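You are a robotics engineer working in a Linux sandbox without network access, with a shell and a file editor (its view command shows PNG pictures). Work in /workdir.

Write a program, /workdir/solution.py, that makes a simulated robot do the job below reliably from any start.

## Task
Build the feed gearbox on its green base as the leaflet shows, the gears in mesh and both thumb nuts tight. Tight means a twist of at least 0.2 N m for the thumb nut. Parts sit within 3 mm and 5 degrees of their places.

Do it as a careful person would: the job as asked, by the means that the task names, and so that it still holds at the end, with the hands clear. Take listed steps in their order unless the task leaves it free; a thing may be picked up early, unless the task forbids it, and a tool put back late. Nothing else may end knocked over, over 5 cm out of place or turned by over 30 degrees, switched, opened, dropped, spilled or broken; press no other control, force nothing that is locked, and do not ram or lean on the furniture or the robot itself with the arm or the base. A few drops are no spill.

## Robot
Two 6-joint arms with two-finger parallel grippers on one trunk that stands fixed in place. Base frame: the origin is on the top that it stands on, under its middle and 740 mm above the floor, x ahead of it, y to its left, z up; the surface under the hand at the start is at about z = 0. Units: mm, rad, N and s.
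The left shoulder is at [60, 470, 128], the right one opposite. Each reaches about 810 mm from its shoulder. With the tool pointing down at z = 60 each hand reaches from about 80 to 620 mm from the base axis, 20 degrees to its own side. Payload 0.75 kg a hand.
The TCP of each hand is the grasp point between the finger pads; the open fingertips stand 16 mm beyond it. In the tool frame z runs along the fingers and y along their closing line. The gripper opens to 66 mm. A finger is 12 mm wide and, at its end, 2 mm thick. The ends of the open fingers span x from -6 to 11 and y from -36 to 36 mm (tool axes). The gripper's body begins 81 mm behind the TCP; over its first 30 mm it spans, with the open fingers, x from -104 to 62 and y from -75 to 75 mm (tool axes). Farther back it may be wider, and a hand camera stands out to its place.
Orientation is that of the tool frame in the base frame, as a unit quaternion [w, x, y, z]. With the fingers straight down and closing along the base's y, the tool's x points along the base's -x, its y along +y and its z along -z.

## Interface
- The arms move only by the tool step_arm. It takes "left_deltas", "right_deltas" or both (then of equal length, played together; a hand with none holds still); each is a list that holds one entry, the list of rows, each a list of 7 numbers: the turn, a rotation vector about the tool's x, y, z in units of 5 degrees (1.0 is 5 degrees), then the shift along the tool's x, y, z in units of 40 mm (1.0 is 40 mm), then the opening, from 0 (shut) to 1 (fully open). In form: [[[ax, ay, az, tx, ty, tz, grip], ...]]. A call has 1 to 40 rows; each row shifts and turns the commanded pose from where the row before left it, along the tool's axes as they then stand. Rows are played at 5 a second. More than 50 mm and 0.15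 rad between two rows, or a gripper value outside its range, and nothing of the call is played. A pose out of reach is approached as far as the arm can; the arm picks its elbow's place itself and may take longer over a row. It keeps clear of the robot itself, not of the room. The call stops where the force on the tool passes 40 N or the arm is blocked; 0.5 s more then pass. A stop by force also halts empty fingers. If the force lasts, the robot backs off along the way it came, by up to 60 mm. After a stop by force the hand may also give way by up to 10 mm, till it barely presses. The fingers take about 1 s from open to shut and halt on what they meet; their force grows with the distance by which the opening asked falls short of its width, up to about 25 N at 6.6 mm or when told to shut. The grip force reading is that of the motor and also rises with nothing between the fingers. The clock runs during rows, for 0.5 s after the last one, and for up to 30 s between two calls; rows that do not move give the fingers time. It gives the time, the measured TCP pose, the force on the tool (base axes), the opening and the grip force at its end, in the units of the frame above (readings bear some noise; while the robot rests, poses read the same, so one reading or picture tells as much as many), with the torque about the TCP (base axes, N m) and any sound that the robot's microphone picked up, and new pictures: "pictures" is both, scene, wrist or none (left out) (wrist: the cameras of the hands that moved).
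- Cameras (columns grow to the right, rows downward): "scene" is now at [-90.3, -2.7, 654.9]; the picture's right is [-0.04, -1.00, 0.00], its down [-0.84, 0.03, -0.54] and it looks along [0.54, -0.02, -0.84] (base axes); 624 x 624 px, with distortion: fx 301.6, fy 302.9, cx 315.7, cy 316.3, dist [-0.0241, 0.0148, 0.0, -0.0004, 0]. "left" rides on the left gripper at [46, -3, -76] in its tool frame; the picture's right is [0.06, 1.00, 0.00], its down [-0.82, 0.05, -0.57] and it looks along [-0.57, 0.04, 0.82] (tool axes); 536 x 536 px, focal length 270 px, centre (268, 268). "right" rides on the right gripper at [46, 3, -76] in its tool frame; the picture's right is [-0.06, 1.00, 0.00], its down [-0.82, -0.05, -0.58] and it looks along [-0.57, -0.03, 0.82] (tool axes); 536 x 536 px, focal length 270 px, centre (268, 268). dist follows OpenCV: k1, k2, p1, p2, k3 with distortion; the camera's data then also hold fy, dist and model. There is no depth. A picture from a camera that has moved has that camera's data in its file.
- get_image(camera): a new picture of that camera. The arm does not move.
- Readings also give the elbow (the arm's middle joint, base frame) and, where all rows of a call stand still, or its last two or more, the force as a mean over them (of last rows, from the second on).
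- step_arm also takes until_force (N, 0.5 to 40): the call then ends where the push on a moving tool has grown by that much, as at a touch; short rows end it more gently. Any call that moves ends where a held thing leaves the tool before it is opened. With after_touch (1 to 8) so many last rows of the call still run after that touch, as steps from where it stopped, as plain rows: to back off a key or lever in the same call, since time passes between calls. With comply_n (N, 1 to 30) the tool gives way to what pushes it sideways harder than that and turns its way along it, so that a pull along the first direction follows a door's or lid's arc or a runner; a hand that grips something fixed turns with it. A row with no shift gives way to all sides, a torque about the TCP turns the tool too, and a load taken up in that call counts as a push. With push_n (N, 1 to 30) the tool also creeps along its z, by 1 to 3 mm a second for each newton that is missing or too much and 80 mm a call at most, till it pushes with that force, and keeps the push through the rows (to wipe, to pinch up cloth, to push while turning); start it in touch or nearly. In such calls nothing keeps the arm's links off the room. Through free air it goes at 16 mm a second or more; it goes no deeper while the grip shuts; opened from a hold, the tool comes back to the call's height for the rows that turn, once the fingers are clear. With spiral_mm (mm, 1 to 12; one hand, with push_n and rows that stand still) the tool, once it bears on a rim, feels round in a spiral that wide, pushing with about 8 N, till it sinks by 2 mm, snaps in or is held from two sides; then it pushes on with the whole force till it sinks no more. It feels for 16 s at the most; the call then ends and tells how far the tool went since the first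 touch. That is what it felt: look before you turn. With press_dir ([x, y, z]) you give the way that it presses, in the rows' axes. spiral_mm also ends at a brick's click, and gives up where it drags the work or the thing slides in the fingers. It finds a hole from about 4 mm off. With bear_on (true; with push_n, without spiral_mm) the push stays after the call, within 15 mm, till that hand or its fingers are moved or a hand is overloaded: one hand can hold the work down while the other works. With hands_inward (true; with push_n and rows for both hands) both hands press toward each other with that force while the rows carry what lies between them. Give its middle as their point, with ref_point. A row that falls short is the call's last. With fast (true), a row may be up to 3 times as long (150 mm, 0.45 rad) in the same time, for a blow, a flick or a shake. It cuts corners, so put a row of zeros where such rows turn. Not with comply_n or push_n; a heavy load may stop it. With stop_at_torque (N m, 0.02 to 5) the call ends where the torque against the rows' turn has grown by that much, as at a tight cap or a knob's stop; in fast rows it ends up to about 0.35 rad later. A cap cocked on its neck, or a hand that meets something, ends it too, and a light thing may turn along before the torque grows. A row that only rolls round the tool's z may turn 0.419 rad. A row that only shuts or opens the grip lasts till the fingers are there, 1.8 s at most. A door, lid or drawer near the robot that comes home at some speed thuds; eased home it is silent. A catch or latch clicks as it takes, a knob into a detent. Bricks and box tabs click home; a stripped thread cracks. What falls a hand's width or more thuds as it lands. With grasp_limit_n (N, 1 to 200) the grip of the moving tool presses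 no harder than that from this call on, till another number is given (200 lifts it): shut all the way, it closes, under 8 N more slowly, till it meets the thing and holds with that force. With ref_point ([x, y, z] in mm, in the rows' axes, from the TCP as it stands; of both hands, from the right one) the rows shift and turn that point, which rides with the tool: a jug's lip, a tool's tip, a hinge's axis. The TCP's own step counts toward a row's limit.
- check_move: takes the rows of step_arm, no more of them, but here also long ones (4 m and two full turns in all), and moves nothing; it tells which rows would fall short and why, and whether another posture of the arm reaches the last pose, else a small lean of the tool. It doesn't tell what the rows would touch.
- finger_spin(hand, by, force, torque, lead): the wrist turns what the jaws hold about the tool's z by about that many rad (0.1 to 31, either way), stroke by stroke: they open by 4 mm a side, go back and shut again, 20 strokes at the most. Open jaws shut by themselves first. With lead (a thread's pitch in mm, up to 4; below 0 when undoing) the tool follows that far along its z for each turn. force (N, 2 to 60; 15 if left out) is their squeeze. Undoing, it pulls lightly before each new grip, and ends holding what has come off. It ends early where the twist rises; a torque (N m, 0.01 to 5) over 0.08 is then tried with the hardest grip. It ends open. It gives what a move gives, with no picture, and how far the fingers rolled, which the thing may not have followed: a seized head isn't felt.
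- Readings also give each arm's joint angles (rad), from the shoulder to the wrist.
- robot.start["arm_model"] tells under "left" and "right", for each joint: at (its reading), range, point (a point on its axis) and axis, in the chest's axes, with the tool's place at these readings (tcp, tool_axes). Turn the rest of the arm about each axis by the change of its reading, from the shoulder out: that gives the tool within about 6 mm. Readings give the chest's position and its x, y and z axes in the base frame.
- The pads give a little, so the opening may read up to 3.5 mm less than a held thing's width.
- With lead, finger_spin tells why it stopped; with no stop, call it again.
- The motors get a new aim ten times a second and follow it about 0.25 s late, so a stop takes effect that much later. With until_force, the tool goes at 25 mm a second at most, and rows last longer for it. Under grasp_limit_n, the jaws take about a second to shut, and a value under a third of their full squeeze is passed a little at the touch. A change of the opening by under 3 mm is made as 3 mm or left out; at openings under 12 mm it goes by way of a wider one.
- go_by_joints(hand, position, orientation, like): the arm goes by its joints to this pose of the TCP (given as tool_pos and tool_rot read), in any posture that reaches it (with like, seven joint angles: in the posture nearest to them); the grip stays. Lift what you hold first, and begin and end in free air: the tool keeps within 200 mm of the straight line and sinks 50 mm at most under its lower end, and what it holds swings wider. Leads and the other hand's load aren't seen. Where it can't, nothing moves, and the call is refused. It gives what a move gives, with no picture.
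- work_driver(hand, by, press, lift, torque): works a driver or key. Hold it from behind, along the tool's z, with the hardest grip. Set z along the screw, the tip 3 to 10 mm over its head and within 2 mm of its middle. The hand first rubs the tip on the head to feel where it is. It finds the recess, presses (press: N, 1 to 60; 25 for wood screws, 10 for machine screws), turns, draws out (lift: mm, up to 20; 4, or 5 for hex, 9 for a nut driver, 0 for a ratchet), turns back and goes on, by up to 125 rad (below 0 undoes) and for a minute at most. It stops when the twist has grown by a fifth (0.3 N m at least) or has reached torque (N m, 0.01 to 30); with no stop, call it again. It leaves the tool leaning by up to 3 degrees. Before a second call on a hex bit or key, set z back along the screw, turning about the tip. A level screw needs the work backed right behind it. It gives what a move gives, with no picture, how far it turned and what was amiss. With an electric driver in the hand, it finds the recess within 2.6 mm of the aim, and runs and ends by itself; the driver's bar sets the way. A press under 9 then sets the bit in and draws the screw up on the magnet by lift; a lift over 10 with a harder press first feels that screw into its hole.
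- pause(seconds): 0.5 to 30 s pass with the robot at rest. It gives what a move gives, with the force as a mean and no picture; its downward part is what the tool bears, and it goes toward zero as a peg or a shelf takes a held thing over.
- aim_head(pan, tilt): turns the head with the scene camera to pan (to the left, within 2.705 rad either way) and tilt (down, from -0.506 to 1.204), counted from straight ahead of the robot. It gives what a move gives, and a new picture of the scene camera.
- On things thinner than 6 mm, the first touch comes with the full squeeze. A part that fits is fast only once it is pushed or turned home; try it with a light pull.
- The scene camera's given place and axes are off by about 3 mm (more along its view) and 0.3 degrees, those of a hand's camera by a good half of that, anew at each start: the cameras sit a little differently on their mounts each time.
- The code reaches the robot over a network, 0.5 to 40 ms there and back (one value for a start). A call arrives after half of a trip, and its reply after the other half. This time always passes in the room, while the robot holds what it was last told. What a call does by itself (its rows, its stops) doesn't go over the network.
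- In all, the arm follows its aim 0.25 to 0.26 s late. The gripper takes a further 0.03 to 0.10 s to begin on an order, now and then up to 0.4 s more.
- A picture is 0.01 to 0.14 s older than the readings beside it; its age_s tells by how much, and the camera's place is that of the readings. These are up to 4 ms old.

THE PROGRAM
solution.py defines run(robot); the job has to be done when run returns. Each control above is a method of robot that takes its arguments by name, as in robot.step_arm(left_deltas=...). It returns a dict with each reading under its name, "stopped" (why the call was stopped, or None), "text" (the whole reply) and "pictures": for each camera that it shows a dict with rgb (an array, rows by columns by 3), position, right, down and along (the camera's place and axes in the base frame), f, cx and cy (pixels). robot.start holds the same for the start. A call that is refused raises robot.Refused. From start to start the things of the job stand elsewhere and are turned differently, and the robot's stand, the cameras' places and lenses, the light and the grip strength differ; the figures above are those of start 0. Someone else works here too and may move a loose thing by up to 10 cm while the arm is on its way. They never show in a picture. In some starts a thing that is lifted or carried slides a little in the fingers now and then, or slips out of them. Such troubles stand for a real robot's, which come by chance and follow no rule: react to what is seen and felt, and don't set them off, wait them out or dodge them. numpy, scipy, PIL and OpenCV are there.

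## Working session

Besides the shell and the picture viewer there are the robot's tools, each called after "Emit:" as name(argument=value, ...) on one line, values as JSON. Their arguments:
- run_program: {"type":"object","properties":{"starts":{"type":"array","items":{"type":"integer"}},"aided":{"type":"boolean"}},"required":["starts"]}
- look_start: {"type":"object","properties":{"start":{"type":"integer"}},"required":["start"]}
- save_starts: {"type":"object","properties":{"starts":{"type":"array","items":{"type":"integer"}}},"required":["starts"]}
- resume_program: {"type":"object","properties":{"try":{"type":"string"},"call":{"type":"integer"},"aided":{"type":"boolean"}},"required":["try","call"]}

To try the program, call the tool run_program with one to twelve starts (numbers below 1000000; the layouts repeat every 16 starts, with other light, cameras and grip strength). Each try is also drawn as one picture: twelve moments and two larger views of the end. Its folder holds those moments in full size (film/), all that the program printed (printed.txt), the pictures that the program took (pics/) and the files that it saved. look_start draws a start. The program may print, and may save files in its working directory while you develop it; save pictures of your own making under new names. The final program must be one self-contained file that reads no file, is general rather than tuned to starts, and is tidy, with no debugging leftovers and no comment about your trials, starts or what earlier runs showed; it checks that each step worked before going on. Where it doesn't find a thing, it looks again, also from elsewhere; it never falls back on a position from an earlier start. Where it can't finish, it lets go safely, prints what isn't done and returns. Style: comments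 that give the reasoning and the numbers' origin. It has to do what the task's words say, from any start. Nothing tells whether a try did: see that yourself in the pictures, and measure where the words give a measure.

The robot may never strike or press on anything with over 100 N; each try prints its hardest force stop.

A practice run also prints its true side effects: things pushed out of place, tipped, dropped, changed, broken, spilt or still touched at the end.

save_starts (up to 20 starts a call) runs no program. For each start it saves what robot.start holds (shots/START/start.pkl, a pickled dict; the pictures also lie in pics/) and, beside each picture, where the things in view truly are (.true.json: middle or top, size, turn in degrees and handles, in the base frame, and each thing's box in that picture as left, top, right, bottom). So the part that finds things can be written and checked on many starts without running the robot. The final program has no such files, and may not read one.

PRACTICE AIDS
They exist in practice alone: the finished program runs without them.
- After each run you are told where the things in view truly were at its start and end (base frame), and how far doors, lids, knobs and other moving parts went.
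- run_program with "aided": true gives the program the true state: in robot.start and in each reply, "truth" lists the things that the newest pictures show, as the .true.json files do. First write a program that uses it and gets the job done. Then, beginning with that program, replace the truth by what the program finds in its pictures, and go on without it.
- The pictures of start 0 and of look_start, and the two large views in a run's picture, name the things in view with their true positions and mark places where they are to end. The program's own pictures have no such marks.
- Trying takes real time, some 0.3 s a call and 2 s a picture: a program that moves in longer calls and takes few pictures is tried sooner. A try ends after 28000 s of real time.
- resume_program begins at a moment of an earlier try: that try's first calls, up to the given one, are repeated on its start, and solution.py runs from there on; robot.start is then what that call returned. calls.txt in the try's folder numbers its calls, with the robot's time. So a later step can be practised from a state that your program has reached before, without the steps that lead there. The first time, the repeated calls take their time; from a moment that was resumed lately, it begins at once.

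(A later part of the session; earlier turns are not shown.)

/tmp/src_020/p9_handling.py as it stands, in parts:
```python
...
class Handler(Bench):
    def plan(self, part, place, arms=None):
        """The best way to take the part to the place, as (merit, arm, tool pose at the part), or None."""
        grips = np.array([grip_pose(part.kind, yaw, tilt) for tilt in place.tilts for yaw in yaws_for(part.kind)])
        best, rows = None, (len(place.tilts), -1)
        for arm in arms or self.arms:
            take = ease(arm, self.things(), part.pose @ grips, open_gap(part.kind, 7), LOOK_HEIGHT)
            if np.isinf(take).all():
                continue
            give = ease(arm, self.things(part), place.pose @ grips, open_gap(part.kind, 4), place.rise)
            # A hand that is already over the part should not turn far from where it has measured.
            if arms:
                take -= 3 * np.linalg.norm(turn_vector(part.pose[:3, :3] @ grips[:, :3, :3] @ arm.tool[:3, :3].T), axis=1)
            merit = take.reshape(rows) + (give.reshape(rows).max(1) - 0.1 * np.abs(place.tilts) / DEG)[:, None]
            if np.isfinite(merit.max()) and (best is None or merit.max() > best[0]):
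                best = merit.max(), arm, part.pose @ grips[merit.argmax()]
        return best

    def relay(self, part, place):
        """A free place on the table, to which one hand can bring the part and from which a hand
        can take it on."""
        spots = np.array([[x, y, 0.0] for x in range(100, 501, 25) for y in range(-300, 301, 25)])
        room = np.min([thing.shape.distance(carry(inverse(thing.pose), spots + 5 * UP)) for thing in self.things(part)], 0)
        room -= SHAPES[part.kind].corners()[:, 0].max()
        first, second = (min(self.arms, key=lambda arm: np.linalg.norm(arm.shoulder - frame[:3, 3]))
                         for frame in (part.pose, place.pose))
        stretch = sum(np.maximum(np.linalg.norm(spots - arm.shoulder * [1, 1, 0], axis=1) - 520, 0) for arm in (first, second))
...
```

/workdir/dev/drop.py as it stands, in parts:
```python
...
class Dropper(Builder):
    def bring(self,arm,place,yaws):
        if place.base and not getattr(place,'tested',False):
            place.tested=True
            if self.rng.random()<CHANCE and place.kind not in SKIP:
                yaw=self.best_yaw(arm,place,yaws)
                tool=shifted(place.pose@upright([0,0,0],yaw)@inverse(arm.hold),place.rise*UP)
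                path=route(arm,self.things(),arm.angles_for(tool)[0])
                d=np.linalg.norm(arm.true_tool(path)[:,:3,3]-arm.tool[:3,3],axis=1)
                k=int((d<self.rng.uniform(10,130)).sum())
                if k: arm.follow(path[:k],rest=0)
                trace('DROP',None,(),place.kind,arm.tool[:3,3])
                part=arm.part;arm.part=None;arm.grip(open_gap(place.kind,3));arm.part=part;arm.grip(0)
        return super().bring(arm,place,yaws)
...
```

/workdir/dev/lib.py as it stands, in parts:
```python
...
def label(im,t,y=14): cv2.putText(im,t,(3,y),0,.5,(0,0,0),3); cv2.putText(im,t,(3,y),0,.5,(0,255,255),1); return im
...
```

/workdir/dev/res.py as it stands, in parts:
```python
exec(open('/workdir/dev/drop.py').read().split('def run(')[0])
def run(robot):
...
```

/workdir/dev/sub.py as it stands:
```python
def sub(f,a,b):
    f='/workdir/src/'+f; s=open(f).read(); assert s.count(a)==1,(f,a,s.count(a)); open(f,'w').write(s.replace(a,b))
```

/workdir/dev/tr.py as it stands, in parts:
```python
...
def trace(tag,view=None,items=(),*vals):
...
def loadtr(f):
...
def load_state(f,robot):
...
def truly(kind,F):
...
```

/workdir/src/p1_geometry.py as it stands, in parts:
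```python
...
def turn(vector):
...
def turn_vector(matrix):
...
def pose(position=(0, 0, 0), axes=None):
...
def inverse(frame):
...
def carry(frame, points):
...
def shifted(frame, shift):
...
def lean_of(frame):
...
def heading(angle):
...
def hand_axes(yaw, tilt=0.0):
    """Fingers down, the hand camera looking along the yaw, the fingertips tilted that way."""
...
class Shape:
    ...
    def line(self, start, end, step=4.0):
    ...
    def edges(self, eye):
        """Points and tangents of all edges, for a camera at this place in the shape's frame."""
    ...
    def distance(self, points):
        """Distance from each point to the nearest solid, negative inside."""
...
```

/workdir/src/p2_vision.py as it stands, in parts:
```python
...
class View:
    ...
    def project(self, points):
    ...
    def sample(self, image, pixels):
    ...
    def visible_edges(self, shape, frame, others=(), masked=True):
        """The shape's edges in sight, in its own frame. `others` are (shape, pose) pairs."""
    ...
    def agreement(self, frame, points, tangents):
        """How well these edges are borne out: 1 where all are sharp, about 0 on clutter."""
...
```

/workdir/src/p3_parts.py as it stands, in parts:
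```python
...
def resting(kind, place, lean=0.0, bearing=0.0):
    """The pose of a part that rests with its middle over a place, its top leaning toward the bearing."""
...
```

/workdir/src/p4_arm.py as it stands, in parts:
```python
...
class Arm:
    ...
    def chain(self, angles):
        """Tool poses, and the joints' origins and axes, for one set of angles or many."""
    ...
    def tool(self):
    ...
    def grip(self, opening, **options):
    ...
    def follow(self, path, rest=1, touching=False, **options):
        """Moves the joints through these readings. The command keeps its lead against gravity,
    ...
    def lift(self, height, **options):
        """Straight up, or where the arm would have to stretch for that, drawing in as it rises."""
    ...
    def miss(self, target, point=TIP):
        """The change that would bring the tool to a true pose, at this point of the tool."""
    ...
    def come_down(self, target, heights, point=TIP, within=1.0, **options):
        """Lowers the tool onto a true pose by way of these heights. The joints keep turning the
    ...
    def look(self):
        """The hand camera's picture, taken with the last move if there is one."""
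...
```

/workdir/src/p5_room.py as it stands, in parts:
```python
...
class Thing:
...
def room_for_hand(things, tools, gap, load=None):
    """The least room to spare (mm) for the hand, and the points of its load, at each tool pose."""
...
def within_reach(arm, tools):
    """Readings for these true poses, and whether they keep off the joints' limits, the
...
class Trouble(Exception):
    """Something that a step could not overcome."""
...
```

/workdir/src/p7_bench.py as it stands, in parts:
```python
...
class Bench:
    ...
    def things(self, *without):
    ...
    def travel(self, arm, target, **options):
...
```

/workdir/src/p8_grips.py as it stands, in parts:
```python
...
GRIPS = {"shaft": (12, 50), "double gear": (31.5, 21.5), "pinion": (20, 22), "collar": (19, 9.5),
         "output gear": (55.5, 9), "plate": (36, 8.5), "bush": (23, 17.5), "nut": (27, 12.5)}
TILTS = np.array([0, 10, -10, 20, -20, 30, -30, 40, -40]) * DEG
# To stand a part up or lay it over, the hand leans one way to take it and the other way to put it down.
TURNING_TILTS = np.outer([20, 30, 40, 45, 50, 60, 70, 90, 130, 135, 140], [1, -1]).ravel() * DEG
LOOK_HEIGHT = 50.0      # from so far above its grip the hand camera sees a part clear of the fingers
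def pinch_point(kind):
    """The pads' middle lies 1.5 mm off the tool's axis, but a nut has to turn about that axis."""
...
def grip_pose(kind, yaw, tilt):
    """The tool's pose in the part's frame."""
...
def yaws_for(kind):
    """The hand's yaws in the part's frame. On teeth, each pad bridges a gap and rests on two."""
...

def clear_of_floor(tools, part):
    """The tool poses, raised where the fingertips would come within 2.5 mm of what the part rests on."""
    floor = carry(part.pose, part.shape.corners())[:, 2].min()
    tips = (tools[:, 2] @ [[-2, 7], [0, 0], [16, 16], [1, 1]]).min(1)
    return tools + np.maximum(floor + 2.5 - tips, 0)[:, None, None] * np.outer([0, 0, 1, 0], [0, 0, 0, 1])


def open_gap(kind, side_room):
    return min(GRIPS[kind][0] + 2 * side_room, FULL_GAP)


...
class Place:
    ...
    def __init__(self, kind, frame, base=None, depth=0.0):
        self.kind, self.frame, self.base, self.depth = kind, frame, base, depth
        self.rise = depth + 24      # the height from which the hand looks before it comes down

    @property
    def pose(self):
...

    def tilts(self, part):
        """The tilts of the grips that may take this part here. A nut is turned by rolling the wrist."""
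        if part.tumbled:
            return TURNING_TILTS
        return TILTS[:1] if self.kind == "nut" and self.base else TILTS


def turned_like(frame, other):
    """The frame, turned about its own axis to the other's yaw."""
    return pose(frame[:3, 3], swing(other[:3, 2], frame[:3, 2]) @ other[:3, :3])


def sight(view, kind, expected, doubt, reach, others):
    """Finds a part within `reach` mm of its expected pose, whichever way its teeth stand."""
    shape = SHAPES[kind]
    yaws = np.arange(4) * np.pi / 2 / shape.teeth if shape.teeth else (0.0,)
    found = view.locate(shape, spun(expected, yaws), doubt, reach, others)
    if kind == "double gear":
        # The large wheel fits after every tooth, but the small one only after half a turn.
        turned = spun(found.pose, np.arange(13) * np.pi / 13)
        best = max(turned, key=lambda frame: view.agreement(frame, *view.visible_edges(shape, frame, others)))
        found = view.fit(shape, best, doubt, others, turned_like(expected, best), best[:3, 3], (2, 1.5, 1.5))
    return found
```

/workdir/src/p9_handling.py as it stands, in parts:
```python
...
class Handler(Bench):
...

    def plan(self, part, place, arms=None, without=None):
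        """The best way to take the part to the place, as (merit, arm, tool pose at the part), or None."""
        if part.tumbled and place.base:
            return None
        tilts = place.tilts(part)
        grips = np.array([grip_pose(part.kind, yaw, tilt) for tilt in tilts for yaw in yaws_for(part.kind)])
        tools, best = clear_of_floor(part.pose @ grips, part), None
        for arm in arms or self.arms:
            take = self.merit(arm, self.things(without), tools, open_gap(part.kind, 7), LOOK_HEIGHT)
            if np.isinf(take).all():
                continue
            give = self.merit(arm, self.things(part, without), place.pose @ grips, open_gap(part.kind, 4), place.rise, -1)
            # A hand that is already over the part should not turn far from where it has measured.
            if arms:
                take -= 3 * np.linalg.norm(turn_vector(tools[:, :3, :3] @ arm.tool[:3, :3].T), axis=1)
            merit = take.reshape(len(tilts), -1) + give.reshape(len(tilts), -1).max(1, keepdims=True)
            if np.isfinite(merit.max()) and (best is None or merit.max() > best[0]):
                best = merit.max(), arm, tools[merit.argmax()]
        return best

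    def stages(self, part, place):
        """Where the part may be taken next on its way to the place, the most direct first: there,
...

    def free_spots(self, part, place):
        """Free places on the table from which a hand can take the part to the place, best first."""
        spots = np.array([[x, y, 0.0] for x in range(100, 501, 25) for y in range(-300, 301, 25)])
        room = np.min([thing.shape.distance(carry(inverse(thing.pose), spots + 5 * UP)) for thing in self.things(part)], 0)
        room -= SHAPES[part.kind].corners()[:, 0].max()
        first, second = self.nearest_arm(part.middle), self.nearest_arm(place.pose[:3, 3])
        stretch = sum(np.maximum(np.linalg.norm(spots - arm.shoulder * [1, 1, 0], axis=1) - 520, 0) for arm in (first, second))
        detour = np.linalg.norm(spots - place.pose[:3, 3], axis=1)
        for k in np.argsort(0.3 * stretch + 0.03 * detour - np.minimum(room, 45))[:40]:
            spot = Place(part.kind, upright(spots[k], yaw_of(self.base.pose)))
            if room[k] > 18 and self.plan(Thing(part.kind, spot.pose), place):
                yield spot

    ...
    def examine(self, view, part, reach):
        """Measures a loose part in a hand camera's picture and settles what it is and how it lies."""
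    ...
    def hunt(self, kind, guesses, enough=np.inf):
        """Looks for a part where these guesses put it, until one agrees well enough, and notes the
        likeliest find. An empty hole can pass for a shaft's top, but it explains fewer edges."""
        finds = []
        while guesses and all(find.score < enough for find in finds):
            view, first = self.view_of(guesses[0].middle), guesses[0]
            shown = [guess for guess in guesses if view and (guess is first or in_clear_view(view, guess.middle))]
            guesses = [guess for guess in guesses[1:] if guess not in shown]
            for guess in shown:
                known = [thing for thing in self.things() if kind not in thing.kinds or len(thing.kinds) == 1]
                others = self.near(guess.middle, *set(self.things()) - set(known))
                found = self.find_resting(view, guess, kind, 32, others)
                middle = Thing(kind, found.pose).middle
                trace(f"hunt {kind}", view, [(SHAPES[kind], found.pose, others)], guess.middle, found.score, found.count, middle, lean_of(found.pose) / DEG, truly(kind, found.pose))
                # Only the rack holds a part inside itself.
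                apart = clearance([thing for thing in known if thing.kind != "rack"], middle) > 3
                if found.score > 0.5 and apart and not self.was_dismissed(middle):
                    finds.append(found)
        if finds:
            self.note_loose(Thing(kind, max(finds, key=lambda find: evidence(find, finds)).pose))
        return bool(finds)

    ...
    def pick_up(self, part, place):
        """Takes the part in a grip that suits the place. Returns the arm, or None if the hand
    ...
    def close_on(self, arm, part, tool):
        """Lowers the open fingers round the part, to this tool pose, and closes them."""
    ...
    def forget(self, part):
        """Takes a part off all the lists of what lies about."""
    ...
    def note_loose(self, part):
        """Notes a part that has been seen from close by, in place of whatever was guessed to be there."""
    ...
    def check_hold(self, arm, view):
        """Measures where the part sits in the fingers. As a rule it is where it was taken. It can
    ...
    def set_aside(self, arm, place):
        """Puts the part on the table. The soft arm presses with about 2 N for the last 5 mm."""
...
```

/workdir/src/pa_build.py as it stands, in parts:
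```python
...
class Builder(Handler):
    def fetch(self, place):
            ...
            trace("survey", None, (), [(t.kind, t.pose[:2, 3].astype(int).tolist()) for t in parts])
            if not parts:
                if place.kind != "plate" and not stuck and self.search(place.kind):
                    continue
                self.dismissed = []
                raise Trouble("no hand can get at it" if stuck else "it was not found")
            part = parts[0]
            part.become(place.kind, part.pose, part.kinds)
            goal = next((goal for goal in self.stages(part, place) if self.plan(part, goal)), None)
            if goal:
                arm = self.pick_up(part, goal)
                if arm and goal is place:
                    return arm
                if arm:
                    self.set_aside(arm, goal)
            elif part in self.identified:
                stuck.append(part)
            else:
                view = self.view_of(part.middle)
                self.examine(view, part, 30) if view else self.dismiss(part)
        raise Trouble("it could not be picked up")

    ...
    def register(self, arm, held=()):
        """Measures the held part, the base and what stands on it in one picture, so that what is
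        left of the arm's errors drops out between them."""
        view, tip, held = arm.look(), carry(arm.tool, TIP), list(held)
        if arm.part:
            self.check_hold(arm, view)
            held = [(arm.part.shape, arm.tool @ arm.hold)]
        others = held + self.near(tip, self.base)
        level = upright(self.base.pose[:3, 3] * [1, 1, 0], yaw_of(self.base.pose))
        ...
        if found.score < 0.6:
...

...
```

```bash
cd /workdir; t(){ grep -a -A$3 "DROP $2" runs/024_start$1/trace.txt | sed 's/  */ /g' | cut -c1-170; echo; }; t 48 shaft 42 | grep -v "ways"; t 49 collar 40| grep -v "ways"; t 50 shaft 26
```

```text
046 c64 DROP shaft [280.01 366.82 113.43]
047 c66 TROUBLE it slipped out of the fingers
048 c70 suspects [[270, 394, 3], [306, 433, 0], [326, 412, 0], [278, 360, 20], [281, 366, 20]]
049 c71 register 0.87 330 [ 0.59 0.04 0.64 -0.24 0.33 -0.08]
050 c71 released -0.02 102 [ 0.02 -0.12 0.16] T[3, 35, -1] tilt 0
052 c74 hunt shaft [270.07 394.62 36.54] 0.82 86 [260.89 400.54 36.62] 0.10 T[22, -40, 17] tilt 0
054 c74 hunt shaft [306.14 433.97 33.4 ] 0.41 101 [279.14 417.63 34.32] 2.79 T[4, -57, 20] tilt 0
056 c74 hunt shaft [326.05 412.07 33.4 ] 0.21 144 [347.18 415.13 33.56] 0.28 T[-64, -54, 20] tilt 0
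058 c74 hunt shaft [278.32 360.62 53.4 ] 0.73 132 [278.26 369.33 53.24] 0.50 T[5, -8, 1] tilt 0
060 c74 hunt shaft [281.4 366.1 53.4] 0.73 130 [278.25 369.35 53.3 ] 0.52 T[5, -8, 1] tilt 0
061 c76 survey [('shaft', [260, 400]), ('nut', [377, -118]), ('nut', [311, -214])]
063 c77 examine shaft shaft 0.61 90 [259. 399.39 2.47] 0.30 T[24, -38, 18] tilt 0
065 c78 examine shaft shaft 0.50 90 [255.75 399.19 2.08] 0.14 T[27, -38, 19] tilt 0
066 c81 closed 0.00 [ 1.33 -1.05 0.86]
067 c81 TROUBLE the fingers closed to 0.0 mm, which is not the shaft's width
068 c86 survey [('shaft', [255, 399]), ('nut', [377, -118]), ('nut', [311, -214])]
070 c87 examine shaft shaft 0.58 92 [272.97 407.86 1.08] 0.34 T[10, -47, 20] tilt 0
072 c88 examine shaft shaft 0.21 86 [299.32 407.01 26.06] 90.13 T[17, -49, 28] tilt 0
073 c91 survey [('nut', [377, -118]), ('nut', [311, -214])]
075 c92 examine nut nut 0.74 109 shaft 0.09 158 [ 378.15 -116.12 0.82] 0.30 T[3, -7, 0] tilt 0
076 c94 survey [('nut', [311, -214])]
078 c95 examine nut nut 0.71 108 shaft 0.22 155 [ 312.39 -213.68 1.22] 0.46 T[3, -6, -1] tilt 0
079 c99 survey []
081 c100 hunt shaft [280. 350. 53.4] 0.80 86 [260.33 347.12 37.34] 0.07 T[23, 14, 17] tilt 0
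083 c100 hunt shaft [280. 400. 53.4] 0.74 86 [262.99 390.15 37.26] 0.06 T[20, -29, 17] tilt 0
085 c100 hunt shaft [330. 350. 33.4] 0.22 137 [318.68 322.4 33.19] 0.34 T[-36, 39, 21] tilt 0
087 c100 hunt shaft [230. 350. 53.4] 0.73 84 [208.1 348.11 37.42] 0.36 T[75, 13, 17] tilt 0

114 c148 DROP collar [ 249.07 -324.82 82.29]
115 c150 TROUBLE it slipped out of the fingers
116 c154 suspects [[196, -403, 1], [258, -328, 9], [249, -323, 10]]
117 c155 register 0.88 277 [-0.31 0.25 0.19 -0.1 -0.13 -0.07]
118 c155 released 0.32 53 [-0.62 -0.02 0.36] T[24, -285, 4] tilt 0
120 c158 hunt collar [ 196.86 -403.44 8.32] 0.21 118 [ 208.21 -392.32 9.3 ] 91.42 T[44, 67, 25] tilt 0
122 c158 hunt collar [ 258.49 -328.7 17. ] 0.91 91 [ 256.48 -318.45 17.17] 0.14 T[-4, -7, 17] tilt 0
124 c158 hunt collar [ 249.67 -323.62 17. ] 0.91 91 [ 256.43 -318.47 17.22] 0.19 T[-4, -7, 17] tilt 0
125 c158 survey [('collar', [256, -326])]
127 c159 examine collar collar 0.72 104 [ 252.04 -322.72 9.76] 1.07 T[0, -2, 17] tilt 0
129 c160 examine collar collar 0.66 107 [ 253.73 -323.77 10.06] 0.80 T[-2, -1, 17] tilt 0
130 c166 closed 0.00 [-0.69 -0.28 0.83]
131 c166 TROUBLE the fingers closed to 0.0 mm, which is not the collar's width
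132 c171 survey [('collar', [253, -323]), ('collar', [268, -289])]
134 c173 examine collar collar 0.41 121 [ 262.69 -301.71 19.03] 91.86 T[5, 17, 1] tilt 90
135 c176 survey [('collar', [268, -289])]
137 c177 examine collar collar 0.81 113 [ 271.22 -292.79 19.14] 91.10 T[3, 0, 1] tilt 90
138 c179 survey [('collar', [271, -292])]
140 c180 examine collar collar 0.81 112 [ 271.3 -292.78 18.82] 89.51 T[3, 0, 1] tilt 90
142 c181 examine collar collar 0.81 114 [ 271.16 -292.75 19.04] 89.17 T[3, 0, 1] tilt 90
143 c185 closed 18.90 [-0.3 0.58 0.22]
144 c186 hold collar 0.91 0.91 [-0.92 0.07 0.75 -0. 0.78 -0.15] 18.90 T[3, 0, 1] tilt 90
145 c187 hold collar 0.84 0.84 [-0.93 0.07 0.63 -0. 1.4 0.09] 18.90 T[3, -2, 0] tilt 90
146 c189 set aside [104.54 -94.39 9.59] [104.95 -95.05 9.6 ] 90.00 0.80
147 c194 survey [('collar', [104, -94])]
149 c195 examine collar collar 0.13 123 [101.19 -97.73 9.54] 89.93 T[50, -91, 0] tilt 90
150 c197 survey [('collar', [145, -185])]
152 c198 examine collar collar 0.76 118 [ 138.53 -179.66 9.49] 89.63 T[2, -2, 0] tilt 90
153 c200 survey [('collar', [138, -179])]

018 c27 DROP shaft [282.86 241.24 112.31]
019 c29 TROUBLE it slipped out of the fingers
020 c33 suspects [[284, 270, 4], [252, 238, 0], [208, 222, 0], [303, 283, 20], [283, 238, 20]]
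021 c34 register 0.85 431 [ 0.25 -0.49 -0.54 0.09 0. 0.03]
022 c34 released 0.05 98 [-0.02 0.06 -0.17] T[15, 148, -33] tilt 90
023 c37 ways [(0, 0.79, 86), (90, 0.3, 171)]
024 c37 hunt shaft [284.9 270. 37.67] 0.79 86 [275.21 275.01 37.63] 0.12 T[-35, -34, -32] tilt 90
025 c37 ways [(2, 0.2, 138), (88, 0.56, 135)]
026 c37 hunt shaft [252.39 238.88 33.4 ] 0.56 135 [235.48 237.16 7.61] 88.09 T[5, 4, -2] tilt 90
027 c37 ways [(0, 0.79, 86), (90, 0.31, 169)]
028 c37 hunt shaft [303.39 283.48 53.4 ] 0.79 86 [275.36 275.04 37.43] 0.14 T[-35, -34, -31] tilt 90
029 c37 ways [(0, 0.78, 86), (90, 0.0, 0), (90, 0.33, 168)]
030 c37 hunt shaft [283.84 238.74 53.4 ] 0.78 86 [275.41 275.17 37.55] 0.30 T[-35, -34, -32] tilt 90
031 c38 ways [(1, 0.16, 122), (90, 0.53, 184)]
032 c38 hunt shaft [208.6 222.96 33.4 ] 0.53 184 [236.04 233.76 6.31] 90.03 T[4, 7, 0] tilt 90
033 c40 survey [('shaft', [275, 275]), ('shaft', [315, 315]), ('shaft', [347, 361]), ('nut', [216, 228]), ('nut', [248, 242]), ('nut', [90, 18]), ('nut', [291, -163])]
034 c41 ways [(0, 0.55, 96), (90, 0.08, 134)]
035 c41 examine shaft shaft 0.55 96 [271.7 281.24 3.24] 0.46 T[-32, -40, -31] tilt 90
036 c42 ways [(0, 0.35, 100), (90, 0.15, 183)]
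037 c42 examine shaft shaft 0.35 100 [267.58 285.08 2.92] 0.17 T[-28, -44, -30] tilt 90
038 c45 survey [('shaft', [315, 315]), ('shaft', [347, 361]), ('nut', [216, 228]), ('nut', [248, 242]), ('nut', [90, 18]), ('nut', [291, -163])]
039 c46 ways [(0, 0.65, 98), (89, 0.13, 162)]
040 c46 examine shaft shaft 0.65 98 [317.22 315.71 4.07] 0.32 T[5, 7, 1] tilt 0
041 c47 ways [(0, 0.69, 104), (90, 0.13, 179)]
042 c47 examine shaft shaft 0.69 104 [317.2 315.65 4.09] 0.14 T[5, 7, 1] tilt 0
043 c50 closed 10.70 [-0.02 0.21 1.14]
044 c51 hold shaft 0.73 0.73 [ 0.1 -0.36 0.1 -0.63 0.28 -0.02] 10.70 T[5, 7, 1] tilt 0
```

```bash
cd /workdir; cat > /tmp/q2.py <<'E'
for f in('lib','aid','tr'): exec(open(f'/workdir/dev/{f}.py').read())
import re
G,B=[],[]
for d in sorted(glob.glob('/workdir/runs/02[0134]*')):
    for l in open(d+'/trace.txt',errors='ignore'):
        m=re.match(r'(\d+) c\d+ (examine|hunt) shaft .*T\[(.*?)\] tilt (\d+)',l)
        if not m: continue
        v,p=loadtr(f'{d}/tr/{int(m[1]):03d}.pkl');F=p['items'][0][1]
        if lean_of(F)>.3: continue
        sc=v.agreement(F,*v.visible_edges(SHAPES['shaft'],F,[])) 
        P,T=v.visible_edges(SHAPES['shaft'],F,[]);k=carry(F,P)[:,2]>21;sc=v.agreement(F,P[k],T[k])
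        if sc<.42: continue
        off=np.array(eval(m[3]));pts=carry(F,[[0,0,68],[2,0,68],[-2,0,68],[0,2,68],[0,-2,68]])
        c=v.sample(v.rgb,v.project(pts)).mean(0);w=np.percentile(v.rgb.max(2),80)
        (G if np.hypot(*off[:2])<14 and abs(off[2])<5 else B).append((c.min()/w,c[2]/c[0],sc))
G=np.array(G);B=np.array(B);print(len(G),np.percentile(G,[0,5,50,100],0));print(len(B),np.percentile(B,[0,50,90,95,100],0));print(B[B[:,0]>.5])
E
python3 /tmp/q2.py; python3 - <<'E'
for f in('lib','aid','tr'): exec(open(f'/workdir/dev/{f}.py').read())
for h in (6,9,13,17.5,48,58):
    ts=np.arange(-75,76,1)
    T=np.array([pose(h*UP-hand_axes(0,t*DEG)@pinch_point('bush'),hand_axes(0,t*DEG)) for t in ts])
    tips=(T[:,2]@[[-2,7],[0,0],[16,16],[1,1]]).min(1);T[:,2,3]+=np.maximum(2.5-tips,0)
    r=room_for_hand([],T,30);print(h,ts[r>-1][[0,-1]],ts[r>-5][[0,-1]])
E
```

```text
132 [[0.24 0.8  0.61]
 [0.4  0.87 0.65]
 [0.76 1.02 0.73]
 [1.15 1.19 0.86]]
25 [[0.06 0.39 0.42]
 [0.23 0.63 0.72]
 [0.34 0.74 0.81]
 [0.35 0.74 0.82]
 [0.35 0.75 0.83]]
[]
6 [-41  52] [-43  54]
9 [-41  52] [-43  54]
13 [-43  53] [-44  56]
17.5 [-45  56] [-46  58]
48 [-57  74] [-59  75]
58 [-62  75] [-64  75]
```

```bash
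cd /workdir; sed -i 's|        (G if np.hypot.*|        s=np.median(v.sample(v.rgb,v.project(carry(F,[68*UP+12*heading(a) for a in np.arange(12)*np.pi/6]))),0);r=np.log((c+6)/(s+6));(G if np.hypot(*off[:2])<14 and abs(off[2])<5 else B).append((r[2],r[2]-r[0],2*r[2]-r[0],3*r[2]-2*r[0]))|' /tmp/q2.py; sed -i 's/;print(B\[B.*//' /tmp/q2.py; python3 /tmp/q2.py
```

```text
132 [[-0.9   0.27 -0.58 -0.25]
 [-0.25  0.3   0.05  0.36]
 [ 0.28  0.43  0.69  1.09]
 [ 0.86  0.64  1.4   2.04]]
25 [[-2.02 -0.66 -2.37 -2.72]
 [-1.17 -0.18 -1.51 -1.71]
 [-0.83 -0.08 -0.95 -1.06]
 [-0.78 -0.07 -0.87 -0.97]
 [-0.77 -0.07 -0.87 -0.96]]
```

```bash
cd /workdir; cat > /tmp/e8.py <<'E'
exec(open('/workdir/dev/sub.py').read())
# ---- grips
s=open('/workdir/src/p8_grips.py').read()
a=s.index('# To stand a part up or lay');b=s.index('LOOK_HEIGHT')
s=s[:a]+'''SWINGS = np.arange(-60, 61, 5) * DEG    # the tilts at which a hand may turn a fallen part over
'''+s[b:]
a=s.index('def clear_of_floor');b=s.index('def open_gap')
s=s[:a]+'''def level_grips(kind, frame, yaws, tilts):
    """Tool poses whose closing line is level, however the part lies, with the fingertips 2 mm or
    more over what it rests on."""
    axes = np.array([hand_axes(yaw, tilt) for tilt in tilts for yaw in yaws])
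    tools = np.array([pose(carry(frame, (GRIPS[kind][1] - 2) * UP) - a @ pinch_point(kind), a) for a in axes])
    tips = (tools[:, 2] @ [[-2, 7], [0, 0], [16, 16], [1, 1]]).min(1)
    tools[:, 2, 3] += np.maximum(carry(frame, SHAPES[kind].corners())[:, 2].min() + 2 - tips, 0)
    return tools


'''+s[b:]
a=s.index('''
    def tilts(self, part):''');b=s.index('def turned_like')
s=s[:a]+'\n\n'+s[b:]
s=s.replace('''before it comes down
''','''before it comes down
        self.tilts = TILTS[:1] if kind == "nut" and base else TILTS     # a nut is turned by rolling the wrist
''')
s=s.replace('''def sight(''','''def is_hole(view, point):
    """Seen from above, a hole has the edges of a shaft's top. But it is darker than what lies
    round it and no bluer, whereas steel reads at least a quarter bluer than the rack or the table."""
    middle, around = (np.median(view.sample(view.rgb, view.project([point + radius * heading(k) for k in range(12)])), 0)
                      for radius in (2, 12))
    red, _, blue = np.log((middle + 6) / (around + 6))
    return blue < -0.4 and blue - red < 0.1


def sight(''')
s=s.replace('''    if kind == "double gear":
        # The large''','''    if kind == "shaft" and is_hole(view, carry(found.pose, 68 * UP)):
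        found.score = 0.0
    if kind == "double gear":
        # The large''')
open('/workdir/src/p8_grips.py','w').write(s)

s=open('/workdir/src/p9_handling.py').read()
a=s.index('    def plan(self');b=s.index('    def free_spots')
s=s[:a]+'''    def plan(self, part, place, arms=None):
        """The best grip that takes the part to the place, as (merit, arm, tool pose at the part), or
        None. A part that has tumbled goes nowhere before it is stood up, so any level grip will do."""
        if part.tumbled:
            top = part.pose[:3, 2]
            yaws = np.arctan2(top[1], top[0]) + np.arange(24)[::1 if top[2] < -0.95 else 12] * np.pi / 12
            tools = level_grips(part.kind, part.pose, yaws, TILTS)
        else:
            grips = np.array([grip_pose(part.kind, yaw, tilt) for tilt in place.tilts for yaw in yaws_for(part.kind)])
            tools = part.pose @ grips
        best = None
        for arm in arms or self.arms:
            merit = self.merit(arm, self.things(), tools, open_gap(part.kind, 7), LOOK_HEIGHT)
            if np.isfinite(merit.max()) and not part.tumbled:
                # At the place the part may be turned any way, so only the tilt has to be the same.
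                give = self.merit(arm, self.things(part), place.pose @ grips, open_gap(part.kind, 4), place.rise, -1)
                merit += give.reshape(len(place.tilts), -1).max(1).repeat(len(yaws_for(part.kind)))
            # A hand that is already over the part should not turn far from where it has measured.
            if arms:
                merit -= 3 * np.linalg.norm(turn_vector(tools[:, :3, :3] @ arm.tool[:3, :3].T), axis=1)
            if np.isfinite(merit.max()) and (best is None or merit.max() > best[0]):
                best = merit.max(), arm, tools[merit.argmax()]
        return best

'''+s[b:]
s+='''
    def turning_place(self, arm, place):
        """The free spot and the yaw at which the hand can swing farthest about its closing line:
        (spot, yaw, the tilts that it can have with the part lying, and with the part standing)."""
        kind, options = arm.part.kind, []
        spots = (spot.pose[:3, 3] for spot in self.free_spots(arm.part, place, 32))
        for spot, yaw in itertools.product(itertools.islice(spots, 10), np.arange(12) * np.pi / 6):
            lying, standing = (self.merit(arm, self.things(), level_grips(kind, resting(kind, spot, lean, yaw), [yaw], SWINGS),
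                                          open_gap(kind, 4), 30) for lean in (np.pi / 2, 0))
            if np.isfinite([lying[12], standing[12]]).all():     # the hand comes and goes upright
                worth = np.maximum(np.r_[lying, standing] + 30, 0).sum()
                options.append((worth, spot, yaw, SWINGS[np.isfinite(lying)], SWINGS[np.isfinite(standing)]))
        if not options:
            raise Trouble("there is no room to stand it up")
        return max(options, key=lambda option: option[0])[1:]

    def stand_up(self, arm, place):
        """Stands the tumbled part that the hand holds on the table. The hand swings through 80
        degrees or so before its body meets the table, so it lays the part down, swings back and
        takes it again. The fingers stay round it meanwhile, as it would roll away."""
        part, kind = arm.part, arm.part.kind
        spot, yaw, lying, standing = self.turning_place(arm, place)
        # Let go so far from a position of rest, a part falls into it.
        slack, clear = (4 if kind == "shaft" else 20) * DEG, (GRIPS[kind][1] + 25) * UP
        self.travel(arm, pose(spot + clear + 30 * UP, hand_axes(yaw)), pictures="wrist")
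        for _ in range(4):
            self.check_hold(arm, arm.look())
            # In a given grip, the part's lean and the hand's tilt add up to this angle.
            total = np.arctan2(-arm.hold[0, 2], -arm.hold[2, 2])
            for lean in np.array([0, *sorted(TUMBLES[kind], key=lambda angle: angle != 90)]) * DEG * np.sign(total):
                tilt = np.clip(total - lean, *(lying if lean else standing)[[0, -1]])
                if abs(total - lean - tilt) < slack:
                    break
            over = pose(spot + clear, hand_axes(yaw, tilt))
            corners = carry(over @ arm.hold, part.shape.corners())
            down = shifted(over, spot - [*corners.mean(0)[:2], corners[:, 2].min()])
            arm.follow(arm.line(over, 14))
            arm.come_down(shifted(down, 5 * UP), (0,), within=2)
            arm.follow(arm.line(shifted(down, -2 * UP), 2), rest=2)
            arm.part, part.pose = None, resting(kind, [*Thing(kind, arm.tool @ arm.hold).middle[:2], 0], lean, yaw)
            trace("laid", None, (), total / DEG, lean / DEG, tilt / DEG, lying[[0, -1]] / DEG, standing[[0, -1]] / DEG, spot, yaw, arm.miss(down)[:3], truly(kind, part.pose))
            self.note_loose(part)
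            arm.grip(open_gap(kind, 4))
            if not lean:
                break
            back = [lying[0] if lean > 0 else lying[-1]]
            arm.follow(arm.line(shifted(level_grips(kind, part.pose, [yaw], back)[0], 3 * UP), 14), pictures="wrist")
            if not self.examine(arm.look(), part, 6) or not part.tumbled or abs(part.pose[:3, 2] @ arm.tool[:3, 1]) > 0.3:
                break
            self.close_on(arm, part, level_grips(kind, part.pose, [yaw], back)[0])
            self.forget(part)
            arm.lift(clear[2] - arm.tool[2, 3], pictures="wrist")
        if not arm.part:
            arm.follow(arm.line(arm.tool @ pose([0, 0, -25]), 8))
            arm.lift(LOOK_HEIGHT)
'''
s=s.replace('def free_spots(self, part, place):','def free_spots(self, part, place, least=18):').replace('if room[k] > 18 and','if room[k] > least and')
s=s.replace("likeliest find. An empty hole can pass for a shaft's top, but it explains fewer edges.","likeliest find.")
open('/workdir/src/p9_handling.py','w').write(s)

sub('pa_build.py','''            goal = next((goal for goal in self.stages(part, place) if self.plan(part, goal)), None)
            if goal:
                arm = self.pick_up(part, goal)
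                if arm and goal is place:
                    return arm
                if arm:
                    self.set_aside(arm, goal)
''','''            # If no one grip suits both ends of the way, the part goes by way of a spot on the table.
            goals = itertools.chain([place], [] if part.tumbled else self.free_spots(part, place))
            goal = next((goal for goal in goals if self.plan(part, goal)), None)
            if goal:
                arm = self.pick_up(part, goal)
                if arm and part.tumbled:
                    self.stand_up(arm, place)
                elif arm and goal is not place:
                    self.set_aside(arm, goal)
                elif arm:
                    return arm
''')
sub('pa_build.py','''            if arm.part:
                arm.part.pose = arm.tool @ arm.hold
                spots =''','''            if arm.part and arm.part.tumbled:
                self.stand_up(arm, place)
            elif arm.part:
                arm.part.pose = arm.tool @ arm.hold
                spots =''')
E
python3 /tmp/e8.py && cat > /tmp/q3.py <<'E'
for f in('lib','aid','tr'): exec(open(f'/workdir/dev/{f}.py').read())
os.chdir('/tmp')
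for run,kind in [('024_start50','shaft'),('024_start49','collar')]:
    b,place=load_state(sorted(glob.glob(f'/workdir/runs/{run}/ck/*trouble.pkl'))[-1],None);place.tilts=TILTS
    b.failed_grips=[];b.loose=[t for t in b.loose if kind not in t.kinds]
    for arm in b.arms:
        arm.part=Thing(kind,resting(kind,[240,240 if arm.side=='left' else -240,0],np.pi/2,0));t=time.time()
        try: sp,yaw,l,s=b.turning_place(arm,place);print(kind,arm.side,sp,yaw,l[[0,-1]]/DEG,len(l),s[[0,-1]]/DEG,len(s),time.time()-t)
        except Trouble as e: print(e)
E
python3 /tmp/q3.py
```

```text
Traceback (most recent call last):
  File "/tmp/q3.py", line 4, in <module>
    b,place=load_state(sorted(glob.glob(f'/workdir/runs/{run}/ck/*trouble.pkl'))[-1],None);place.tilts=TILTS
            ~~~~~~~~~~^^^^^^^^^^^^^^^^^^^^^^^^^^^^^^^^^^^^^^^^^^^^^^^^^^^^^^^^^^^^^^^^^^^^
  File "<string>", line 29, in load_state
  File "/workdir/dev/ckpt.py", line 20, in load
    u=pickle.Unpickler(open(f,'rb'));u.persistent_load=lambda k:robot if k=='robot' else G['SHAPES'][k];return u.load()
                                                                                                               ~~~~~~^^
  File "/workdir/dev/ckpt.py", line 3, in mk
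    def mk(n): return G[n].__new__(G[n])
                      ~^^^
KeyError: 'Dropper'
```

```bash
cd /workdir; sed -i "s|^os.chdir|Dropper=Builder;os.chdir|" /tmp/q3.py; python3 /tmp/q3.py
```

```text
shaft left [125. 200.   0.] 4.1887902047863905 [-35.  50.] 18 [-45.  60.] 22 18.9175066947937
shaft right [125. -50.   0.] 1.0471975511965976 [-25.  50.] 15 [-40.  60.] 21 19.139004707336426
collar left [125.   0.   0.] 4.71238898038469 [-30.  30.] 13 [-30.  30.] 13 21.23639941215515
collar right [350. -75.   0.] 1.5707963267948966 [-25.  45.] 15 [-25.  45.] 15 22.185225248336792
```

```bash
cd /workdir; cat > /tmp/e9.py <<'E'
exec(open('/workdir/dev/sub.py').read())
s=open('/workdir/src/p9_handling.py').read()
a=s.index('    def free_spots');b=s.index('        first, second = self.nearest')
s=s[:a]+'''    def table_spots(self, part):
        """A grid of points on the table, and the room that the part would have round it at each."""
        spots = np.array([[x, y, 0.0] for x in range(100, 501, 25) for y in range(-350, 351, 25)])
        room = np.min([thing.shape.distance(carry(inverse(thing.pose), spots + 5 * UP)) for thing in self.things(part)], 0)
        return spots, room - SHAPES[part.kind].corners()[:, 0].max()

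    def free_spots(self, part, place):
        """Free places on the table from which a hand can take the part to the place, best first."""
        spots, room = self.table_spots(part)
'''+s[b:]
s=s.replace('if room[k] > least and','if room[k] > 18 and')
a=s.index('    def turning_place');b=s.index('    def stand_up')
s=s[:a]+'''    def turning_place(self, arm):
        """The free spot and the yaw at which the hand can best swing its part upright: (spot, yaw,
        the tilts that it can have there with the part lying, and with the part standing)."""
        kind, forward = arm.part.kind, arm.hold[0, 2] < 0
        spots, room = self.table_spots(arm.part)
        # The wrist has most play at a middle reach.
        promise = np.minimum(room, 70) - 0.2 * np.abs(np.linalg.norm(spots - arm.shoulder, axis=1) - 430)
        options = []
        for _ in range(8):
            spot = spots[promise.argmax()]
            promise[np.linalg.norm(spots - spot, axis=1) < 55] = -np.inf
            for yaw in np.arange(12) * np.pi / 6:
                merits = [self.merit(arm, self.things(), level_grips(kind, resting(kind, spot, lean, yaw), [yaw], SWINGS),
                                     open_gap(kind, 4), 30) for lean in (np.pi / 2, 0)]
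                lying, standing = (SWINGS[np.isfinite(merit)] for merit in merits)
                if 0 in lying and 0 in standing:    # the hand comes and goes upright
                    sweep = standing[-1] - lying[0] if forward else lying[-1] - standing[0]
                    worth = min(sweep / DEG, 90) + np.mean(merits, where=np.isfinite(merits))
                    options.append((worth, spot, yaw, lying, standing))
            if options and max(option[0] for option in options) > 95:
                break
        if not options:
            raise Trouble("there is no room to stand it up")
        return max(options, key=lambda option: option[0])[1:]

'''+s[b:]
s=s.replace('def stand_up(self, arm, place)','def stand_up(self, arm)').replace('self.turning_place(arm, place)','self.turning_place(arm)')
open('/workdir/src/p9_handling.py','w').write(s)
s=open('/workdir/src/pa_build.py').read().replace('self.stand_up(arm, place)','self.stand_up(arm)');open('/workdir/src/pa_build.py','w').write(s)
E
python3 /tmp/e9.py; sed -i 's/turning_place(arm,place)/turning_place(arm)/; s/^    for arm in b.arms:/    for arm,sg in itertools.product(b.arms,(1,-1)):\n        arm.hold=pose(axes=turn([0,sg*1.57,0]))/' /tmp/q3.py; python3 /tmp/q3.py
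```

```text
shaft left [425. 275.   0.] 0.5235987755982988 [-40.  40.] 17 [-55.  60.] 24 0.8452644348144531
shaft left [425. 275.   0.] 0.5235987755982988 [-40.  40.] 17 [-55.  60.] 24 0.8475801944732666
shaft right [ 450. -350.    0.] 0.0 [-40.  50.] 16 [-40.  60.] 19 0.7646586894989014
shaft right [ 450. -350.    0.] 0.0 [-40.  50.] 16 [-40.  60.] 19 0.7665886878967285
collar left [450. 350.   0.] 5.759586531581287 [-40.  50.] 15 [-40.  50.] 15 0.677093505859375
collar left [450. 350.   0.] 5.759586531581287 [-40.  50.] 15 [-40.  50.] 15 0.6784763336181641
collar right [ 450. -350.    0.] 2.6179938779914944 [-35.  50.] 18 [-35.  50.] 18 7.325868844985962
collar right [ 450. -350.    0.] 2.6179938779914944 [-35.  50.] 18 [-35.  50.] 18 7.010509252548218
```

```bash
cd /workdir; cat >> /tmp/q3.py <<'E'
arm=b.arms[0];T=level_grips(kind,resting(kind,np.array([450,350,0.]),np.pi/2,5.76),[5.76],SWINGS);q,ok=within_reach(arm,T)
print(ok*1,room_for_hand(b.things(),T,27),q[::3],b.merit(arm,b.things(),T,27,30))
E
python3 /tmp/q3.py | tail -14
```

```text
collar left [450. 350.   0.] 5.759586531581287 [-40.  50.] 15 [-40.  50.] 15 0.7462880611419678
collar left [450. 350.   0.] 5.759586531581287 [-40.  50.] 15 [-40.  50.] 15 0.748302698135376
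collar right [ 450. -350.    0.] 2.6179938779914944 [-35.  50.] 18 [-35.  50.] 18 6.796302318572998
collar right [ 450. -350.    0.] 2.6179938779914944 [-35.  50.] 18 [-35.  50.] 18 6.646731376647949
[0 0 0 1 1 1 1 1 1 1 1 1 1 1 1 1 1 1 0 0 0 0 1 1 0] [-44.27 -32.63 -20.72  -8.65   1.11   1.1    1.15   1.26   1.42   1.64   1.91   2.23   2.6    2.06   1.56   1.12   0.74   0.58   0.5    0.43   0.36   0.29   0.23  -6.15
 -15.1 ] [[ 0.4   1.15  0.72 -0.25  2.3  -0.13]
 [ 0.39  0.91  1.03 -0.19  1.96 -0.09]
 [ 0.38  0.71  1.31 -0.16  1.63 -0.09]
 [ 0.36  0.52  1.57 -0.13  1.3  -0.1 ]
 [ 0.33  0.36  1.81 -0.08  0.96 -0.15]
 [ 0.3   0.23  2.04  0.03  0.6  -0.26]
 [ 0.26  0.16  2.25  0.48  0.25 -0.72]
 [ 0.22  0.16  2.43  2.22  0.29 -2.49]
 [ 0.17  0.28  2.55  2.59  0.74 -2.92]] [ -inf  -inf  -inf  -inf 10.13 10.37 10.85 11.54 12.47 13.05 13.32 13.59 13.86 13.62 13.37 11.57  9.67  8.59  -inf  -inf  -inf  -inf -0.24  -inf  -inf]
```

```bash
cd /workdir; python3 - <<'E'
exec(open('/workdir/dev/sub.py').read())
sub('p9_handling.py','''                lying, standing = (SWINGS[np.isfinite(merit)] for merit in merits)
                if 0 in lying and 0 in standing:    # the hand comes and goes upright
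''','''                # The hand comes upright, and can't swing through a posture that it can't have.
                stretches = [ndimage.label(np.isfinite(merit))[0] for merit in merits]
                lying, standing = (SWINGS[(stretch > 0) & (stretch == stretch[SWINGS == 0])] for stretch in stretches)
                if len(lying) and len(standing):
''')
E
python3 /tmp/q3.py | head -8
python3 - <<'E'
s=open('/workdir/dev/drop.py').read()
s=s.replace("                trace('DROP'","""                if TILT: 
                    T=arm.tool;arm.follow(arm.line(pose(T[:3,3]+10*UP,T[:3,:3]@turn([0,self.rng.choice([-1,1])*self.rng.uniform(10,30)*DEG,0]))))
                trace('DROP'""").replace("SKIP=()","SKIP=('double gear','output gear','plate','pinion');TILT=True")
open('/workdir/dev/drop.py','w').write(s)
E
cp dev/drop.py solution.py
```

```text
shaft left [425. 275.   0.] 0.5235987755982988 [-40.  40.] 17 [-55.  60.] 24 0.775609016418457
shaft left [425. 275.   0.] 0.5235987755982988 [-40.  40.] 17 [-55.  60.] 24 0.7429955005645752
shaft right [ 450. -350.    0.] 5.759586531581287 [-40.  50.] 19 [-55.  60.] 24 0.6659314632415771
shaft right [ 450. -350.    0.] 5.759586531581287 [-40.  50.] 19 [-55.  60.] 24 0.7024927139282227
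collar left [450. 350.   0.] 5.235987755982989 [-40.  50.] 19 [-40.  50.] 19 0.6483769416809082
collar left [450. 350.   0.] 5.235987755982989 [-40.  50.] 19 [-40.  50.] 19 0.6415629386901855
collar right [ 450. -350.    0.] 2.6179938779914944 [-35.  50.] 18 [-35.  50.] 18 6.501736879348755
collar right [ 450. -350.    0.] 2.6179938779914944 [-35.  50.] 18 [-35.  50.] 18 6.395094394683838
```

Emit:
run_program(starts=[50,51], aided=true)

```text
start 50: the program ran to its end; ended at 291 s after 136 calls; force stops 0; side effects: none; picture: runs/025_start50/film.png
truly, at the start (base frame, mm): gear shaft middle [354.0, 368.0, 38.0], turned -125.0 degrees; flanged bush middle [302.0, 405.0, 30.0], turned -125.0 degrees; gear shaft middle [322.0, 323.0, 38.0], turned -125.0 degrees; flanged bush middle [270.0, 359.0, 30.0], turned -125.0 degrees; gear shaft middle [289.0, 277.0, 38.0], turned -125.0 degrees; flanged bush middle [237.0, 314.0, 30.0], turned -125.0 degrees; small pinion middle [161.0, -291.0, 13.0], turned 157.0 degrees; double gear middle [219.0, -125.0, 23.0], turned 91.0 degrees; spacer collar middle [401.0, -142.0, 7.0], turned -88.0 degrees; output gear middle [274.0, -350.0, 6.0], turned -134.0 degrees; bearing plate middle [344.0, 99.0, 25.0], turned -109.0 degrees; thumb nut middle [293.0, -158.0, 19.0], turned 174.0 degrees; thumb nut middle [93.0, 25.0, 9.0], turned 27.0 degrees; gear board middle [281.0, -154.0, 5.0], turned -94.0 degrees; plate rest middle [344.0, 99.0, 10.0], turned -109.0 degrees; gearbox base middle [230.0, 100.0, 35.0], turned -90.0 degrees
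truly, at the end (base frame, mm): gear shaft middle [357.0, 256.0, 6.0], turned -123.0 degrees; flanged bush middle [301.0, 406.0, 30.0], turned -125.0 degrees; gear shaft middle [230.0, 100.0, 40.0], turned -150.0 degrees; flanged bush middle [269.0, 360.0, 30.0], turned -125.0 degrees; gear shaft middle [285.0, 213.0, 6.0], turned 71.0 degrees; flanged bush middle [236.0, 314.0, 30.0], turned -125.0 degrees; small pinion middle [161.0, -291.0, 13.0], turned 157.0 degrees; double gear middle [219.0, -125.0, 23.0], turned 91.0 degrees; spacer collar middle [401.0, -142.0, 7.0], turned -88.0 degrees; output gear middle [274.0, -350.0, 6.0], turned -134.0 degrees; bearing plate middle [344.0, 99.0, 25.0], turned -109.0 degrees; thumb nut middle [293.0, -158.0, 19.0], turned 174.0 degrees; thumb nut middle [93.0, 25.0, 9.0], turned 27.0 degrees; shaft board middle [295.0, 341.0, 10.0], turned -125.0 degrees; gear board middle [281.0, -154.0, 5.0], turned -94.0 degrees; gearbox base middle [230.0, 100.0, 35.0], turned -90.0 degrees
Trouble with the shaft: it slipped out of the fingers.
Trouble with the shaft: it slipped out of the fingers.
Trouble with the shaft: no hand can get at it.
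Trouble with the shaft: no hand can get at it.
Trouble with the shaft: no hand can get at it.
Trouble with the shaft: no hand can get at it.
Trouble with the shaft: no hand can get at it.
Trouble with the shaft: no hand can get at it.
Trouble with the shaft: no hand can get at it.

start 51: the program ran to its end; ended at 313 s after 144 calls; force stops 0; side effects: none; picture: runs/025_start51/film.png
truly, at the start (base frame, mm): gear shaft middle [267.0, 330.0, 38.0], turned -59.0 degrees; flanged bush middle [212.0, 297.0, 30.0], turned -59.0 degrees; gear shaft middle [296.0, 282.0, 38.0], turned -59.0 degrees; flanged bush middle [241.0, 249.0, 30.0], turned -59.0 degrees; gear shaft middle [325.0, 234.0, 38.0], turned -59.0 degrees; flanged bush middle [270.0, 201.0, 30.0], turned -59.0 degrees; small pinion middle [140.0, -341.0, 13.0], turned 128.0 degrees; double gear middle [409.0, -342.0, 13.0], turned 121.0 degrees; spacer collar middle [288.0, -288.0, 17.0], turned -6.0 degrees; output gear middle [111.0, -239.0, 6.0], turned 67.0 degrees; bearing plate middle [336.0, -12.0, 25.0], turned -83.0 degrees; thumb nut middle [322.0, -151.0, 19.0], turned 85.0 degrees; thumb nut middle [420.0, -101.0, 9.0], turned -92.0 degrees; plate rest middle [336.0, -12.0, 10.0], turned -83.0 degrees; gear board middle [256.0, -250.0, 5.0], turned -91.0 degrees; gearbox base middle [230.0, 0.0, 35.0], turned -90.0 degrees
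truly, at the end (base frame, mm): gear shaft middle [261.0, 316.0, 26.0], turned -127.0 degrees; flanged bush middle [212.0, 298.0, 30.0], turned -59.0 degrees; gear shaft middle [230.0, 0.0, 40.0], turned -90.0 degrees; flanged bush middle [241.0, 250.0, 30.0], turned -59.0 degrees; gear shaft middle [325.0, 75.0, 6.0], turned -85.0 degrees; flanged bush middle [270.0, 202.0, 30.0], turned -59.0 degrees; small pinion middle [140.0, -341.0, 13.0], turned 128.0 degrees; double gear middle [409.0, -342.0, 13.0], turned 121.0 degrees; spacer collar middle [288.0, -288.0, 17.0], turned -6.0 degrees; output gear middle [111.0, -239.0, 6.0], turned 67.0 degrees; bearing plate middle [336.0, -12.0, 25.0], turned -83.0 degrees; thumb nut middle [322.0, -151.0, 19.0], turned 85.0 degrees; thumb nut middle [420.0, -101.0, 9.0], turned -92.0 degrees; shaft board middle [268.0, 266.0, 10.0], turned -59.0 degrees; gear board middle [256.0, -250.0, 5.0], turned -91.0 degrees
Trouble with the shaft: it slipped out of the fingers.
Trouble with the shaft: it slipped out of the fingers.
Trouble with the shaft: no hand can get at it.
Trouble with the shaft: no hand can get at it.
Trouble with the shaft: no hand can get at it.
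Trouble with the shaft: no hand can get at it.
Trouble with the shaft: no hand can get at it.
Trouble with the shaft: no hand can get at it.
Trouble with the shaft: no hand can get at it.
```

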